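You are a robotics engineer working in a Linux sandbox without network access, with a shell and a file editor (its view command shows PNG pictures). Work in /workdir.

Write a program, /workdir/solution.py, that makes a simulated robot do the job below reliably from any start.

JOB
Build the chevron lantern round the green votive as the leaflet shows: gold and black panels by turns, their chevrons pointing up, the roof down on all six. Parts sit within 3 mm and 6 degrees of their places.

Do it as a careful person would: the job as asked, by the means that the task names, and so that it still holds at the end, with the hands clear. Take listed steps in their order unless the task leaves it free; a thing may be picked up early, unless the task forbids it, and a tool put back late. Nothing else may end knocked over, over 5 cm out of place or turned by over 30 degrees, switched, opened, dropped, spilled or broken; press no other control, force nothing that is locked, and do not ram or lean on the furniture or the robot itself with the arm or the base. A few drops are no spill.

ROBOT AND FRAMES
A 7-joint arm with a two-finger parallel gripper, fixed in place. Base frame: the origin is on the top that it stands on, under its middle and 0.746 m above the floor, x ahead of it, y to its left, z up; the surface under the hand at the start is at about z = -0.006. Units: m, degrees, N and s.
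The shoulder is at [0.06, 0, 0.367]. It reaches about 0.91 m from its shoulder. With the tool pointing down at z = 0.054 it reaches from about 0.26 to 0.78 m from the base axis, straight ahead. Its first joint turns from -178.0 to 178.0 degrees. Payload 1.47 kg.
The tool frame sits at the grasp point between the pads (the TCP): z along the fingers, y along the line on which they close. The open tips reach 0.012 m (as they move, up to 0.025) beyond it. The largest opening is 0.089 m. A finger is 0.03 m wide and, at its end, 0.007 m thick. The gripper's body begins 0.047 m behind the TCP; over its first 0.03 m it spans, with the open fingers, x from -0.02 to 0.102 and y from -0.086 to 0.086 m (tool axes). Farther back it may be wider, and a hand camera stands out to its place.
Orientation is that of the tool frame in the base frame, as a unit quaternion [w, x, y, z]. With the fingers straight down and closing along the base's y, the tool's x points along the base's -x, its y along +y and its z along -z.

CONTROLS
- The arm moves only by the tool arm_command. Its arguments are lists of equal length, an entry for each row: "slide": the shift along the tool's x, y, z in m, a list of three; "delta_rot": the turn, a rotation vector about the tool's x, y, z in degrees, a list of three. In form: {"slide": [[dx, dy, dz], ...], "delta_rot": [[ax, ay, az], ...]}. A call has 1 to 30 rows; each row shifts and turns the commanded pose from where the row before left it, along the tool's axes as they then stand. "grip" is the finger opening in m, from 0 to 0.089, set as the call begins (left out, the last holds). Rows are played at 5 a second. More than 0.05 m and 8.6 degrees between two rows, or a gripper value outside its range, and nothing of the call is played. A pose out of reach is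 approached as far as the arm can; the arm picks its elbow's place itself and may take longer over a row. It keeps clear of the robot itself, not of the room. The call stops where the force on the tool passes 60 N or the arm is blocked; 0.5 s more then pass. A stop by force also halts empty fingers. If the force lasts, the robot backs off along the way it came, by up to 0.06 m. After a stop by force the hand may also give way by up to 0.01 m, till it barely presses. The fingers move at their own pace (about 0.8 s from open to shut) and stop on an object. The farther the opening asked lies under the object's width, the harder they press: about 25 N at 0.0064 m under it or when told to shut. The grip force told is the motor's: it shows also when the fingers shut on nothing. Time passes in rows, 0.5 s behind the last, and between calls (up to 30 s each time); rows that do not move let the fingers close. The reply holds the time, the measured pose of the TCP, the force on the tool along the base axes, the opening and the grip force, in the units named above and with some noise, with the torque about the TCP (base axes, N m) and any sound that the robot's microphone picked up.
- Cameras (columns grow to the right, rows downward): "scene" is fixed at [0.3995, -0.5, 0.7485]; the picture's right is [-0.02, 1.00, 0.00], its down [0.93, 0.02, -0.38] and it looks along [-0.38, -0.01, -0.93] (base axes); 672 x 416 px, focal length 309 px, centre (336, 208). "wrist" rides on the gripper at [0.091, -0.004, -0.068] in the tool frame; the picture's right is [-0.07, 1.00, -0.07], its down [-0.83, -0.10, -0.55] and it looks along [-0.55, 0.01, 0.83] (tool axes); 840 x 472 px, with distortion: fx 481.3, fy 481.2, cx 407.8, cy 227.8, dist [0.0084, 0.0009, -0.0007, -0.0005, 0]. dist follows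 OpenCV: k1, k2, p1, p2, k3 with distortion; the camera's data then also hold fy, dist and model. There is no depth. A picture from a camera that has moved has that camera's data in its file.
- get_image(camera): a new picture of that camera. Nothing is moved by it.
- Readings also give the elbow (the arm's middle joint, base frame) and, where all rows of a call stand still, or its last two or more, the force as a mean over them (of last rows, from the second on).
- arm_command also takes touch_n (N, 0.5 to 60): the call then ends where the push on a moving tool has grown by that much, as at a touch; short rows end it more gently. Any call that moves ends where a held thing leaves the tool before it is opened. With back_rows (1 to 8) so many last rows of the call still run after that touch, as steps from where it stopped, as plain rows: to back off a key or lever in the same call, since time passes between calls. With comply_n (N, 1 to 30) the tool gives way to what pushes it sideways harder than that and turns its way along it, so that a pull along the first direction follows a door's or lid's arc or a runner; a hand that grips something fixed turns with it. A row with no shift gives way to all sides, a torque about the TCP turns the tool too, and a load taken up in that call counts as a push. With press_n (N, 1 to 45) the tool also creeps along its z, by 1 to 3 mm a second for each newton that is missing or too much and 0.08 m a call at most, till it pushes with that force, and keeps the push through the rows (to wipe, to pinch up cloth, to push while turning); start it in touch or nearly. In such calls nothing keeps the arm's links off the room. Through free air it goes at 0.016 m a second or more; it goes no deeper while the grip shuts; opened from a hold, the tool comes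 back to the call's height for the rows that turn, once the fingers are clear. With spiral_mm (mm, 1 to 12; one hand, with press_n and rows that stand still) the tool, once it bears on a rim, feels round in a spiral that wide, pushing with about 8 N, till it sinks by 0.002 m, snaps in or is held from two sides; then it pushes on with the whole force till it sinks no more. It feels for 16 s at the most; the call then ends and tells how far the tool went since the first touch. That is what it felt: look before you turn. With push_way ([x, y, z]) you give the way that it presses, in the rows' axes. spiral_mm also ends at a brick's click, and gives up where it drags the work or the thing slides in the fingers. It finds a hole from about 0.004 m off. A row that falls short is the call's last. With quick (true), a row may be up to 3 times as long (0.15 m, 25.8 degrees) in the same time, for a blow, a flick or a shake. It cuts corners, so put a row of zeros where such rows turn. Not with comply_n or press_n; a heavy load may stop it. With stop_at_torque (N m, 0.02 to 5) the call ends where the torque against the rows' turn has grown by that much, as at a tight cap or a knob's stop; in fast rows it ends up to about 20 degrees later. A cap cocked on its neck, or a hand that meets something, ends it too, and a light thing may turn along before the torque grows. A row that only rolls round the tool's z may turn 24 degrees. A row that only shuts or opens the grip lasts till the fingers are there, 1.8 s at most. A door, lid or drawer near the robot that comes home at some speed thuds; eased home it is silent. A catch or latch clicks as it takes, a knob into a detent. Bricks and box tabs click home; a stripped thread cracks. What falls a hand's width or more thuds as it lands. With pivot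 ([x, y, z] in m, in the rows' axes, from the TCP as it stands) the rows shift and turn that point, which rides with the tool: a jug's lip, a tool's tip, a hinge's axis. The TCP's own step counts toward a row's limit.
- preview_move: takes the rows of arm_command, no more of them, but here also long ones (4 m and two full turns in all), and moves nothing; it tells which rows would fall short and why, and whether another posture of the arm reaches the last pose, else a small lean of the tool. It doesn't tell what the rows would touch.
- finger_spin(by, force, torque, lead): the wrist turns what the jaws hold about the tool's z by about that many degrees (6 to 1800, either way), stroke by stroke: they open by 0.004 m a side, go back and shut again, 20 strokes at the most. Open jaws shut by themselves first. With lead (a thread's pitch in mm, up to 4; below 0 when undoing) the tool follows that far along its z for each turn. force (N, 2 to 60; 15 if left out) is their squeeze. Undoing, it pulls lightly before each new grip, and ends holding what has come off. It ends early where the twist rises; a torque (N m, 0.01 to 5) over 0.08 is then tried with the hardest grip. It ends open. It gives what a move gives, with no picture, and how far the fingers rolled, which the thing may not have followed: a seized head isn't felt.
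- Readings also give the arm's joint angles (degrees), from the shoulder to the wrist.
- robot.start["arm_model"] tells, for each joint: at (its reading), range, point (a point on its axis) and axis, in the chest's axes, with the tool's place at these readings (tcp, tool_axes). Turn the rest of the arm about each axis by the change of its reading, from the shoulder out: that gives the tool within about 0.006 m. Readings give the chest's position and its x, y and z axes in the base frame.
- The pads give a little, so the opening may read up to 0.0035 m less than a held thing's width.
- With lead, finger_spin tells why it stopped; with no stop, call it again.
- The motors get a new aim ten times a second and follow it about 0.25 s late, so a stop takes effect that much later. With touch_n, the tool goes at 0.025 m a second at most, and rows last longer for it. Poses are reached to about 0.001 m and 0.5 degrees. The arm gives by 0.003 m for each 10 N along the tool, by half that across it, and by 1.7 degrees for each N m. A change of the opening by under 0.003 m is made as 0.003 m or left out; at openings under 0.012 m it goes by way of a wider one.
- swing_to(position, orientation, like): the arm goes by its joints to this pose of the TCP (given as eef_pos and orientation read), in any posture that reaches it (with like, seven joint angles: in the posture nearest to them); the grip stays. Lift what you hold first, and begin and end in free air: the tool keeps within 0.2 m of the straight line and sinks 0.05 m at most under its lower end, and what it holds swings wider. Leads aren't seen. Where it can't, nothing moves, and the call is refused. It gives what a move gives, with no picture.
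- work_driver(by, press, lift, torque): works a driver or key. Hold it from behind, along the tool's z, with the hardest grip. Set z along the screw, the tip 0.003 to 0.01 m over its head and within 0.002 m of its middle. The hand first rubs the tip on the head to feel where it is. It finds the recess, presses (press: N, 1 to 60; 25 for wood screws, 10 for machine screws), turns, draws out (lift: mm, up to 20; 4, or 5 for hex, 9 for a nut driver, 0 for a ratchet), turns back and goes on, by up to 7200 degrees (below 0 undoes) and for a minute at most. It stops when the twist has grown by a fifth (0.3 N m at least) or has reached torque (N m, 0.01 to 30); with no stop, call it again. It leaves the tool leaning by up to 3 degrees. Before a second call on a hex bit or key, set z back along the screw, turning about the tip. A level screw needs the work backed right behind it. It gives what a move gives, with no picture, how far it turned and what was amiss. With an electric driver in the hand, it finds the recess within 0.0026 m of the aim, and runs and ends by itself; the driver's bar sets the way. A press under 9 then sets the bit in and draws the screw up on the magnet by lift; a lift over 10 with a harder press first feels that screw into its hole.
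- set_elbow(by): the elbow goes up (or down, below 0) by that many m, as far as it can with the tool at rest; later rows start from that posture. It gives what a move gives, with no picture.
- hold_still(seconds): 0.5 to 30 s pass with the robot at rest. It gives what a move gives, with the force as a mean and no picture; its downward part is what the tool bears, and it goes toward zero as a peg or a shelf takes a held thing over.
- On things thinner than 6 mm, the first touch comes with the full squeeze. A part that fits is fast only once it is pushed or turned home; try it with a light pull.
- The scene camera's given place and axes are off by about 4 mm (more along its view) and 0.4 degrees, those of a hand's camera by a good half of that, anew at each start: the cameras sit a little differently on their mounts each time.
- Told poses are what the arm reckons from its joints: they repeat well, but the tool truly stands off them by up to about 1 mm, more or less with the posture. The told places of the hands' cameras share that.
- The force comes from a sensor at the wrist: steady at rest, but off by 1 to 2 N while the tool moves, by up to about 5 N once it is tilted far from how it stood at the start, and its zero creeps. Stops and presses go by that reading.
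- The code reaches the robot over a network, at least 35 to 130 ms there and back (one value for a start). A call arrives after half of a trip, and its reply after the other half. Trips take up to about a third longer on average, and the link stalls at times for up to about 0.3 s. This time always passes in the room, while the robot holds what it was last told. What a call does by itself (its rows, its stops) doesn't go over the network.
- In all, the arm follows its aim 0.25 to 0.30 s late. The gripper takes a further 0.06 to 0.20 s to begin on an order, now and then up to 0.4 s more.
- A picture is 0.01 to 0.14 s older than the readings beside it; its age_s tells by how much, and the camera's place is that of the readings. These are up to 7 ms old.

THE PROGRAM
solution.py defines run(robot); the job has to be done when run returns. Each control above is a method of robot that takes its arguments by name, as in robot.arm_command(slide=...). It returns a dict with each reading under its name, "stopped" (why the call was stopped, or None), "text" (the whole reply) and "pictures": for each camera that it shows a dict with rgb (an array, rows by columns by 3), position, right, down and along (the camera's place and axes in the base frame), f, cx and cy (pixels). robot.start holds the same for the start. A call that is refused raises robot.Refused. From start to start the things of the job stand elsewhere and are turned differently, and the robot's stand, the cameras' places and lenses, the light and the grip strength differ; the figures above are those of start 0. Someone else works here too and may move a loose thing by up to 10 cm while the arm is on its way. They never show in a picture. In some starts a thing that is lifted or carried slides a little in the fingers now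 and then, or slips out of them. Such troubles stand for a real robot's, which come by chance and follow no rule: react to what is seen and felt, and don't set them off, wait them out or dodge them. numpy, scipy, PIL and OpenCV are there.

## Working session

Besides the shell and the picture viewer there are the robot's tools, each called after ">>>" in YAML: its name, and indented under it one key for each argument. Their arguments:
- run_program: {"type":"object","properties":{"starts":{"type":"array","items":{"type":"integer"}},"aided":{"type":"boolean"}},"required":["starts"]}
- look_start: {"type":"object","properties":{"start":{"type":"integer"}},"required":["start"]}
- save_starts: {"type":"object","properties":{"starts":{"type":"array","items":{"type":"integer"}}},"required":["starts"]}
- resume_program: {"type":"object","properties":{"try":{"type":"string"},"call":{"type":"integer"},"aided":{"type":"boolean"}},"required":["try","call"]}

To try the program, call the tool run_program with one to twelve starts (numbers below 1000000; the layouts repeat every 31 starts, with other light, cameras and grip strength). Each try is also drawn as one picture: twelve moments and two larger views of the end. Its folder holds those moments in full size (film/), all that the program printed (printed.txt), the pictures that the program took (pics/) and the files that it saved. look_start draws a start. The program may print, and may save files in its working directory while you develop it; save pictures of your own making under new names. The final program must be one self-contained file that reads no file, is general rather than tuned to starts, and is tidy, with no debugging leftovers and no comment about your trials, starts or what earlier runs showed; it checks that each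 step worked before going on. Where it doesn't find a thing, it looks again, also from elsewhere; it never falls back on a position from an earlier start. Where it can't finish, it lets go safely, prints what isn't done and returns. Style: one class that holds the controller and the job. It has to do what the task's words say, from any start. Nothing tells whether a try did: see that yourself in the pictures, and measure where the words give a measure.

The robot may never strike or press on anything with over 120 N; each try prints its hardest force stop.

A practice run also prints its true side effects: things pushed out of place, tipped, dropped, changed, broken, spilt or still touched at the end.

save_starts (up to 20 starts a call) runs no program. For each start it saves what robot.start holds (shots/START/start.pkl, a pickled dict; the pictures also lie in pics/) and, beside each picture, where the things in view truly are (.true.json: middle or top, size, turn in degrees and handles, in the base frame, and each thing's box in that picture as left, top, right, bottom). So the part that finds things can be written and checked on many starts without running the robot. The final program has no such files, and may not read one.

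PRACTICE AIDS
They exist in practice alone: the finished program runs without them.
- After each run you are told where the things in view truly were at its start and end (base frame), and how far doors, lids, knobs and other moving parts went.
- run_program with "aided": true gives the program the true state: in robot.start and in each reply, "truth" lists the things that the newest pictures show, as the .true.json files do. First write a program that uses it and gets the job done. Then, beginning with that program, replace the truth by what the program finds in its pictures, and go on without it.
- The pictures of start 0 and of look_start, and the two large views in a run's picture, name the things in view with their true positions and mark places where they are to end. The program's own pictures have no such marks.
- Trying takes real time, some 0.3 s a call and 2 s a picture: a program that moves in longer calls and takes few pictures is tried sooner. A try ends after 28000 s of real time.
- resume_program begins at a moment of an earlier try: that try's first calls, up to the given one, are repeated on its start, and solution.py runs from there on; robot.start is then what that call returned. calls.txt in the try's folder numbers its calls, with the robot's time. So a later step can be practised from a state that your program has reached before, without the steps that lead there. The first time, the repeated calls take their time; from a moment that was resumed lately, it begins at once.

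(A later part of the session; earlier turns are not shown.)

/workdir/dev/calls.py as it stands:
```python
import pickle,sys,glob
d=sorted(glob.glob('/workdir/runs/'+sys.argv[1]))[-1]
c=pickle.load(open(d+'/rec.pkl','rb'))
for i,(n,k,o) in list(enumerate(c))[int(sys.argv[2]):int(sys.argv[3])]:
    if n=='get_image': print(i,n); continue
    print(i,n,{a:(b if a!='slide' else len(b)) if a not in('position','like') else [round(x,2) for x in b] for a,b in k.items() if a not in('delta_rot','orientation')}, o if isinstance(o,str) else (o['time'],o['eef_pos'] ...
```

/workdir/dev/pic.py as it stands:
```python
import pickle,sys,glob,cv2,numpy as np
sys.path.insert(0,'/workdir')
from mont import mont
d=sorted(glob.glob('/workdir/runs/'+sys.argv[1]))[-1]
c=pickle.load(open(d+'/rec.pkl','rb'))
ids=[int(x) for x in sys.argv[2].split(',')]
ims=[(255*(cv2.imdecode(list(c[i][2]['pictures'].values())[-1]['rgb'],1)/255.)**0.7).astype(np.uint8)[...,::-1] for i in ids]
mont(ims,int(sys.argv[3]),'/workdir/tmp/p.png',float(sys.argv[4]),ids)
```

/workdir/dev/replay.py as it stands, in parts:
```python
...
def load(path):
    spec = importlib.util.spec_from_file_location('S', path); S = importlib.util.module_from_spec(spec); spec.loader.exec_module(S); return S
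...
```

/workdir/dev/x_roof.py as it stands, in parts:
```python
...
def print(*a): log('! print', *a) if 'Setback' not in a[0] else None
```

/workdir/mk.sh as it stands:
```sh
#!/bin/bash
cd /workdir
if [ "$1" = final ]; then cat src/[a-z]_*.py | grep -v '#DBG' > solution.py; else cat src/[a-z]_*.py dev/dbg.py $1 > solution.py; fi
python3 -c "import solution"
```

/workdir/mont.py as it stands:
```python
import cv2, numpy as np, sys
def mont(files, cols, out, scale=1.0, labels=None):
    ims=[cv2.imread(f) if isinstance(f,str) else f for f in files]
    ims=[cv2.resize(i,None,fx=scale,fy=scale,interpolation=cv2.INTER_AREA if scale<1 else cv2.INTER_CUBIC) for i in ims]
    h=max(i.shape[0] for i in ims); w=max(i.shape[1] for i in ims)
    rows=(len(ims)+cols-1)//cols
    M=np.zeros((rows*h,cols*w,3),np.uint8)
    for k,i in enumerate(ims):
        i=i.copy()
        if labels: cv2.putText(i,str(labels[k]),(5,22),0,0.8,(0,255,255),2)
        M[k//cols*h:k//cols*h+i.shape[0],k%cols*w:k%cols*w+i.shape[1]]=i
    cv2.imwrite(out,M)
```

```bash
cd /workdir && cp -r src dev/src_v6 && ./mk.sh final && awk 'length>120{print FILENAME":"FNR": "length}' solution.py | wc -l && awk 'length>120{print FNR": "length": "$0}' solution.py; python3 -m pyflakes solution.py 2>&1 | head; python3 -m pycodestyle --max-line-length=120 solution.py 2>&1 | tail -3; wc solution.py
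```

```text
23
180: 121:     lines += [((0, WINDOW_SILL), (half, WINDOW_SILL), (0, 1)), ((0.3 * half, WINDOW_HEAD), (half, WINDOW_HEAD), (0, -1)),
408: 123:         return np.ravel([project(view, corners(thing), view.pose @ mount) - project(view, s.pose[:3, 3] + outline * s.size)
492: 121:         scores = np.einsum("opc,pc->o", sample(field, pixels + np.tensordot(offsets, slopes, 1)), wanted) / weights.sum()
602: 121:             turned = axes @ Rotation.from_rotvec([0.03, 0.02, 0.05] * stride * random.normal(size=(keep, 3))).as_matrix()
764: 125:         return np.r_[points[:, :2].mean(axis=0), min(points[:, 2].min(), apply(pose, hand_model(0.089).corners)[:, 2].min())]
778: 122:         begin, end = (np.array([self.radius(p), self.bearing(p), p[2, 3], self.bearing(p) + self.twist(p)]) for p in ends)
790: 122:         return all(tilt_of(pose) > 118 and abs(self.twist(pose)) < 155 and np.hypot(*apply(pose, -0.1 * UP)[:2]) > NEAREST
818: 125:             reply = self.robot.swing_to(position=pose[:3, 3].tolist(), orientation=quaternion.tolist(), like=joints.tolist())
877: 121:             lower = (self.way_to(stage, h) for h in (0.04, 0.07, 0.11, 0.15) if self.load and self.load.model is FRETTED)
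969: 122:         bearing = self.bearing(pose) + np.degrees(np.copysign(0.08, self.bearing(self.aim) - self.bearing(pose)) / radius)
1071: 122:         panel = best_fit(views, upright, leaning, [0.001, 0.0003, 0.0004, 0.5, 0.1, 0.4, 0], self.scenery(key), (5, 3, 2))
1095: 127:             self.travel(self.eased(hand_pose(self.polar(radius, bearing, self.table_z + height), bearing + 180 + twist, lean)))
1117: 124:             yellow = np.mean([[yellowness(v, p, [q for q in panels if q is not p]) for p in panels] for v in views], axis=0)
1149: 121:             if self.has_room(hand, 0.08, self.scenery("votive"), [votive]) and self.reaches(hand, shift(z=0.045) @ hand):
1242: 124:         for doubt, aside in ((0, 0), (0.0005, 0), (0.0015, 0.0012), (0.0015, -0.0012), (0.0035, 0.0024), (0.0035, -0.0024)):
1306: 122:             hands = {flip: self.carrying(self.seat(key) @ turn(z=flip) @ shift(z=0.015) @ turn(y=5)) for flip in (0, 180)}
1307: 126:             self.insert_panel(key, min(hands, key=lambda flip: (not self.reaches(hands[flip]), abs(self.twist(hands[flip])))))
1347: 121:                     thing.name, thing.pose = last.name, self.see_mouth(thing) if model is VOTIVE else self.settled(thing)
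1445: 127:         hands = sorted((h for h in hands if self.may_pass([h, shift(z=0.05) @ h], 0.0, others, [panel])), key=self.awkwardness)
1446: 129:         slides = [s for length in (0.09, 0.06, 0.03) for s in ring(length, 0, 90) if room(s) > room(0) + 0.012 and unhindered(s)]
1460: 124:             self.play([self.aim] * 4 + [shift(*slide) @ self.aim], 0.006, 5, 0, press_n=5, push_way=(-hand[2, :3]).tolist())
1476: 121:             regrasps = [tips_at(hand_pose(spot + off, toward), 45, PANEL_W) @ shift(z=-0.03) for off in ring(0.02, 0, 4)]
1541: 131:         options = [*product(sorted(range(-20, 41, 4), key=abs), flats), *product((40, 44, 48), flats[0] * np.array([0.6, 0.3, 0]))]
python3.13: No module named pyflakes
python3.13: No module named pycodestyle
 1626 10102 84995 solution.py
```

```bash
cd /workdir && ls runs/031_start80/ && grep -n -B22 -A12 "did not enter" runs/031_start80/log.txt | cut -c1-220; grep -h "votive down at" runs/03[01]_*/log.txt runs/02[78]_*/log.txt | cut -c1-100
```

```text
calls.txt
film
film.png
log.txt
pics
printed.txt
rec.pkl
solution.py
48-#31 wrist
49-  look t59 aim err [ 0.17 0.23 0.25 -0.15 -0.01 -0.27] [ 16.8 11. 4.7 112.4 -1.9 28.3 1.1]
50-  cand votive [([0.708, 0.138], 0.71, 0.71)]
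51-#33 wrist
52-  look t61 aim err [ 0.45 0.86 0.07 -0.14 0.46 0.1 ] [ 15.7 11.3 3.9 110.8 -1.3 31.7 1. ]
53-  cand votive [([0.708, 0.138], 0.66, 0.74)]
54-found votive [708. 138. -1.5] yaw 0.00 tilt 0.00 k 0.9488 sup 0.74 seen 1.00 rms 0.52
55-#35 wrist
56-  look t64 aim err [-0.13 0.76 0.26 -0.07 0.23 -0.02] [11.4 55.5 0.8 73.4 -0.8 51.1 0.3]
57-  refit votive [707.3 138.7 -1.5] yaw 0.00 tilt 0.00 k 0.9487 sup 0.79 seen 1.00 rms 0.62 moved [-0.76 0.7 0.01 0. 0. 0. ]
58-#37 wrist
59-  look t67 aim err [ 0.44 0.11 0.32 -0.06 0.2 -0.03] [11.6 60.8 0.8 71.7 -0.9 47.5 0.4]
60-  refit votive [706.9 138.7 -1.5] yaw 0.00 tilt 0.00 k 0.9487 sup 0.64 seen 0.66 rms 0.65 moved [-0.36 0.07 0. 0. 0. 0. ]
61-clasp gap 0.0528 want 0.0528 [0. 0. 0.3] [ 0.06 -0.05 -0.21 0.02 0.01 -0. ] [11.6 60.8 0.8 71.7 -0.9 47.5 0.5]
62-#41 wrist
63-  look t73 aim err [-0.02 -0.17 0.49 -0.27 0.36 0.01] [26.8 48.6 6.5 76.9 -6.1 54.8 3.3]
64-  load [619.2 339.4 97. ] yaw 19.19 tilt 0.13 k 0.9487 sup 0.67 seen 0.45 rms 0.51 [-0.66 -0.19 0.49 0.08 0.41 0. ]
65-  refit base [619.2 339.9 -1.6] yaw 9.49 tilt 0.00 k 0.9487 sup 1.00 seen 0.77 rms 0.15 moved [-0.24 0.2 -0. 0. 0. -0.01]
66-#44 wrist
67-  look t78 aim err [ 0.27 0.28 0.13 -0.15 0.26 0.02] [27.2 57.2 5.8 76. -6.8 46.7 3.7]
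68-  load [620.4 340. 15.3] yaw 19.17 tilt 0.50 k 0.9487 sup 0.69 seen 0.45 rms 0.57 [ 0.61 -0.08 0.32 -0.2 -0.15 -0. ]
69-votive down at [ 0.82 0.29 -8.26 -0.33 0.37 0.03]
70:! setback t78 place_votive the votive did not enter its seat
71-  swing over at 0.21 2
72-  swing over at 0.21 4
73-  swing over at 0.21 2
74-#68 wrist
75-  look t112 aim err [ 0.51 0.27 -0.01 -0.08 0.18 -0.22] [ 9.8 10.9 -2.7 111.1 -1.2 32.1 3.3]
76-  cand votive [([0.707, 0.14], 0.4, 0.78)]
77-#70 wrist
78-  look t115 aim err [ 0.27 0.48 0.54 -0.39 0.24 0.07] [ 18.2 10. 5.8 112.4 -2.4 31.6 1.9]
79-  cand votive [([0.708, 0.138], 0.8, 0.8)]
80-#72 wrist
81-  look t117 aim err [-0.01 0.45 -0.03 0.01 0.14 0.15] [ 15.6 11.4 4. 110.5 -1.2 32.2 0.9]
82-  cand votive [([0.708, 0.138], 0.61, 0.75)]
votive down at [ 0.68 0.22 -1.25 0.23 0.56 0.01]
votive down at [ 0.53 -0.06 -0.92 0.2 0.23 -0.14]
votive down at [ 0.88 -0.05 -2.09 0.09 0.09 0.02]
votive down at [ 1.02 -0.27 -1.67 0.01 0.31 -0.03]
votive down at [ 0.56 0.1 -0.62 0.28 0.03 0.21]
votive down at [ 0.57 -0.24 -0.98 0.15 -0.01 0.16]
votive down at [ 0.86 0.43 -0.46 0.18 0.47 -0.08]
votive down at [ 0.48 0.44 -1.4 0.08 -0.02 -0.04]
votive down at [ 1.16 0.08 -1.22 -0.07 -0.23 0.09]
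votive down at [ 0.69 0.13 -0.43 0.09 0.28 -0.07]
votive down at [ 0.87 0.33 -1.77 -0.34 0.08 -0.09]
votive down at [ 0.94 -0.11 -1.61 -0.26 0.05 -0.07]
votive down at [ 0.54 0.09 -0.76 0.1 0.08 0.06]
votive down at [ 0.69 -0.53 -0.46 0.01 0.23 0.25]
votive down at [ 0.5 0.48 -0.47 0.16 0.31 -0.13]
votive down at [ 0.82 0.29 -8.26 -0.33 0.37 0.03]
votive down at [ 0.33 -0.06 -0.78 0.01 0.32 0.06]
votive down at [ 0.11 -0.44 -3.19 0.03 -0.06 0.02]
votive down at [ 0.81 0.3 -1.25 -0.07 0.25 0.04]
votive down at [ 0.5 -0.18 -2.16 0.14 -0.12 0.03]
votive down at [ 0.64 0.5 -3.29 0.19 0.17 0.22]
votive down at [-0.17 0.2 -1.91 -0. 0.16 0.08]
votive down at [ 0.1 -0.06 -0.12 0.06 0.22 0.14]
votive down at [ 0.78 0.1 -1.22 -0.04 0.05 -0.09]
votive down at [ 0.08 -0.13 -8.96 0. 0.17 -0.03]
votive down at [-0.38 0.38 -0.11 0. 0.17 0.2 ]
votive down at [-0.34 0.42 -1.06 0.14 0.17 0. ]
votive down at [ 0.42 -0.07 -0.99 -0.07 0. -0.16]
votive down at [ 0.62 0.07 -3.82 -0.1 0.12 0.13]
votive down at [ 0.12 -0.04 -0.54 0.32 0.12 -0.01]
votive down at [ 0.65 0.5 -0.06 0.07 0.37 0.21]
votive down at [-0.06 -0.08 -0.1 0.34 -0.02 -0.07]
votive down at [ 0.21 -0.43 -1.3 -0.32 0.09 0.04]
votive down at [ 1.44 -0.19 -1.21 0.22 0.25 -0.07]
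votive down at [ 0.96 -0.4 -0.97 -0.13 0.51 -0.11]
```

```bash
cd /workdir && python3 dev/calls.py 031_start80 36 50 2>&1 | cut -c1-250 || true; python3 dev/pic.py 031_start80 37,41,44 2 0.8; sed -n 83,100p runs/031_start80/log.txt | cut -c1-200
```

```text
36 arm_command {'slide': 10, 'touch_n': 3.0} (67.0, [0.7073, 0.1387, 0.0427], [11.6, 60.8, 0.8, 71.7, -0.9, 47.5, 0.4], [0.0, 0.2, 0.2], 0.08) 
37 get_image
38 arm_command {'slide': 2, 'grip': np.float64(0.04047539587153913)} (68.5, [0.7073, 0.1387, 0.0428], [11.6, 60.8, 0.8, 71.7, -0.9, 47.5, 0.5], [0.0, 0.0, 0.3], 0.0528) 
39 arm_command {'slide': 4} (69.9, [0.7073, 0.1389, 0.0629], [11.5, 58.3, 0.8, 72.7, -0.9, 49.0, 0.5], [-0.1, -0.1, -0.9], 0.0528) 
40 arm_command {'slide': 14} (73.3, [0.6198, 0.3398, 0.141], [26.8, 48.6, 6.5, 76.9, -6.1, 54.8, 3.3], [0.1, -0.1, -0.8], 0.0528) 
41 get_image
42 arm_command {'slide': 4} (74.9, [0.6202, 0.3403, 0.0806], [27.1, 54.6, 5.9, 76.8, -6.6, 48.5, 3.7], [0.1, 0.1, -0.5], 0.0528) 
43 arm_command {'slide': 20, 'touch_n': 5} (78.2, [0.6199, 0.3406, 0.0589], [27.2, 57.2, 5.8, 76.0, -6.8, 46.7, 3.7], [-0.2, -0.1, -0.6], 0.0528) 
44 get_image
45 arm_command {'slide': 4} (79.8, [0.6201, 0.3406, 0.0897], [27.0, 53.7, 6.1, 76.9, -6.6, 49.3, 3.6], [0.1, -0.1, -1.0], 0.0528) 
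46 swing_to {'position': [0.62, 0.34, 0.09], 'like': [27.0, 53.7, 6.1, 76.9, -6.6, 49.3, 3.6]} (80.6, [0.62, 0.3403, 0.0889], [27.0, 53.7, 6.1, 77.0, -6.6, 49.3, 3.6], [-0.2, -0.3, -1.0], 0.0528) 
47 arm_command {'slide': 9} (83.0, [0.6198, 0.3403, 0.2509], [26.6, 41.1, 7.3, 71.1, -5.2, 67.8, 2.8], [-0.3, -0.5, -1.6], 0.0528) 
48 swing_to {'position': [0.62, 0.34, 0.25], 'like': [31.36, 40.7, -0.01, 71.33, -0.12, 67.59, 0.12]} (83.9, [0.6199, 0.3403, 0.2518], [30.8, 40.7, 0.9, 71.3, -0.7, 67.5, 0.5], [-0.1, 0.0, -1.2], 0.0528) 
49 swing_to {'position': [0.62, 0.34, 0.25], 'like': [31.32, 41.1, 0.0, 70.57, -0.0, 68.34, 0.04]} (84.8, [0.6201, 0.3403, 0.2514], [30.7, 41.3, 0.9, 70.3, -0.8, 68.5, 0.5], [-0.1, -0.2, -1.0], 0.0528) 
found votive [707.6 138.1 -1.5] yaw 0.00 tilt 0.00 k 0.9489 sup 0.75 seen 1.00 rms 0.55
#74 wrist
  look t120 aim err [ 0.26 0.55 0.13 -0.22 0.36 0.02] [11.5 55.4 0.8 73.6 -0.9 50.9 0.5]
  refit votive [707.2 138.5 -1.5] yaw 0.00 tilt 0.00 k 0.9487 sup 0.79 seen 1.00 rms 0.62 moved [-0.39 0.37 0.01 0. 0. 0. ]
#76 wrist
  look t123 aim err [ 0.57 0.78 0.37 -0.21 0.32 0.02] [11.6 60.8 0.7 71.8 -0.9 47.3 0.6]
  refit votive [706.9 138.5 -1.5] yaw 0.00 tilt 0.00 k 0.9487 sup 0.65 seen 0.66 rms 0.64 moved [-0.37 0.05 0. 0. 0. 0. ]
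clasp gap 0.0528 want 0.0528 [-0.2 -0.1 0.4] [ 0.23 0.25 -0.04 -0.16 0.11 -0.01] [11.6 60.7 0.7 71.9 -1. 47.3 0.6]
#80 wrist
  look t130 aim err [-0.1 0.55 0.64 -0.23 0.3 0.04] [26.8 48.6 6.4 76.9 -6.2 54.7 3.4]
  load [619.2 338.9 96.8] yaw 19.15 tilt 0.16 k 0.9487 sup 0.70 seen 0.45 rms 0.49 [-0.65 -0.25 0.42 0.21 0.49 0. ]
  refit base [619.5 339.8 -1.6] yaw 9.48 tilt 0.00 k 0.9487 sup 1.00 seen 0.77 rms 0.16 moved [ 0.24 -0.1 -0.01 0. 0. -0.02]
#83 wrist
  look t135 aim err [-0.09 -0.05 0.09 0.1 0.27 0.05] [27.3 58. 5.6 75.9 -7. 45.8 3.9]
  load [619.9 340.2 7.8] yaw 19.14 tilt 0.32 k 0.9487 sup 0.58 seen 0.45 rms 0.56 [ 0.4 0.04 0.13 -0.04 -0.02 -0. ]
votive down at [ 0.33 -0.06 -0.78 0.01 0.32 0.06]
pulled 0.014530086764653616 [ 0. -0.4 -0.4]
#89 wrist
```

View /workdir/tmp/p.png

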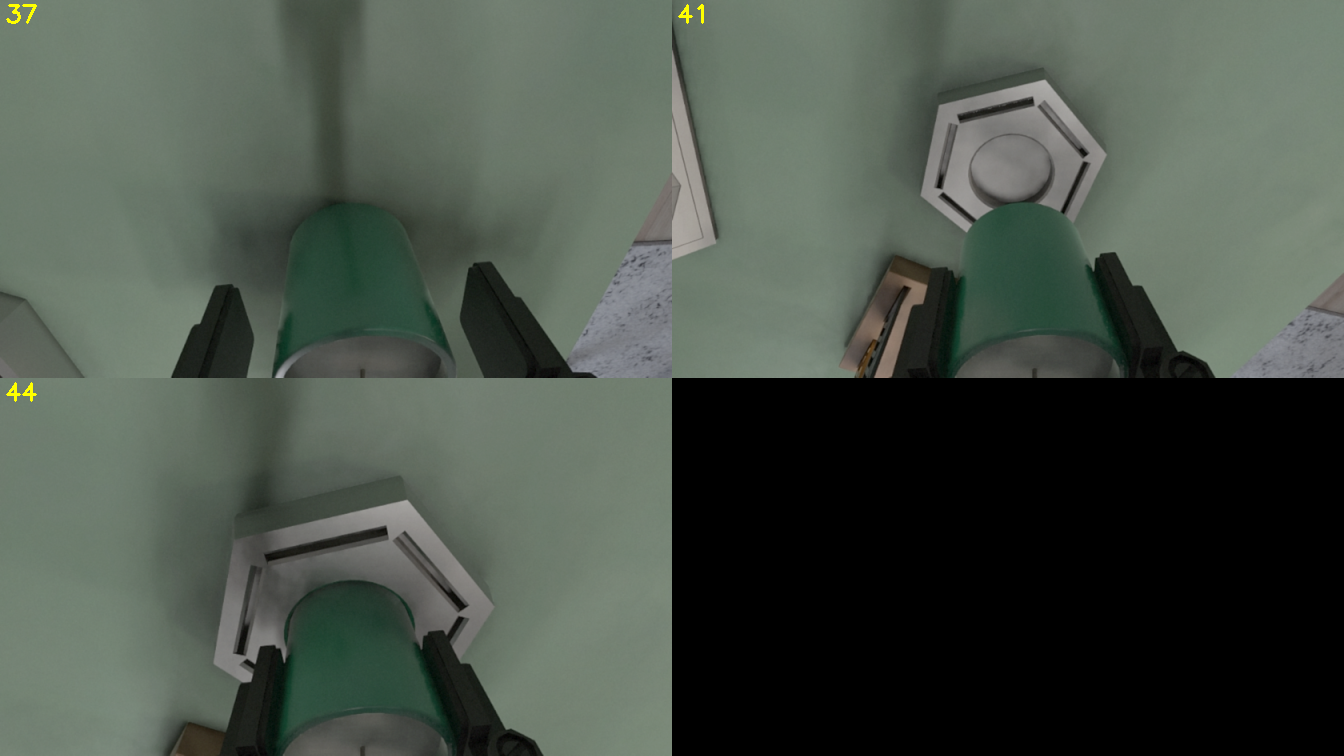

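```bash
cd /workdir && python3 -c "
import pickle
c=pickle.load(open('runs/031_start80/rec.pkl','rb'))
for i in (42,43,45): print(i,c[i][2]['text'][:600]); print(c[i][2]['stopped'])
"
```

```text
42 time: 74.9
eef_pos: [0.6202, 0.3403, 0.0806]
orientation: [0.0, 0.963, 0.269, 0.004]
force: [0.1, 0.1, -0.5]
torque: [-0.03, 0.01, 0.01]
finger_gap: 0.0528
grip_force: 22.9
joint angles: [27.1, 54.6, 5.9, 76.8, -6.6, 48.5, 3.7]
elbow: [0.2969, 0.1268, 0.4939]
joints allow a turn about the tool's z of: [200.0, -200.0]
chest position: [0.0001, 0.0, 0.3671]
chest axes: [[1.0, 0.0, 0.0], [0.0, 1.0, 0.0], [0.0, 0.0, 1.0]]
None
43 time: 78.2
eef_pos: [0.6199, 0.3406, 0.0589]
orientation: [0.0, 0.963, 0.269, 0.004]
force: [-0.2, -0.1, -0.6]
torque: [0.0, 0.0, 0.0]
finger_gap: 0.0528
grip_force: 22.6
joint angles: [27.2, 57.2, 5.8, 76.0, -6.8, 46.7, 3.7]
elbow: [0.302, 0.1299, 0.482]
joints allow a turn about the tool's z of: [200.0, -200.0]
chest position: [0.0001, 0.0, 0.3671]
chest axes: [[1.0, 0.0, 0.0], [0.0, 1.0, 0.0], [0.0, 0.0, 1.0]]
stopped in row 14: the force on the tool changed by as much as was asked; the commanded pose now lies on the row's line, as far along as the tool got
stopped in row 14: the force on the tool changed by as much as was asked; the commanded pose now lies on the row's line, as far along as the tool got
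45 time: 79.8
eef_pos: [0.6201, 0.3406, 0.0897]
orientation: [0.0, 0.963, 0.269, 0.004]
force: [0.1, -0.1, -1.0]
mean force: [0.01, -0.17, -0.8]
torque: [0.0, -0.01, 0.0]
finger_gap: 0.0528
grip_force: 22.9
joint angles: [27.0, 53.7, 6.1, 76.9, -6.6, 49.3, 3.6]
elbow: [0.295, 0.126, 0.4988]
joints allow a turn about the tool's z of: [200.0, -200.0]
chest position: [0.0001, 0.0, 0.3671]
chest axes: [[1.0, 0.0, 0.0], [0.0, 1.0, 0.0], [0.0, 0.0, 1.0]]
None
```

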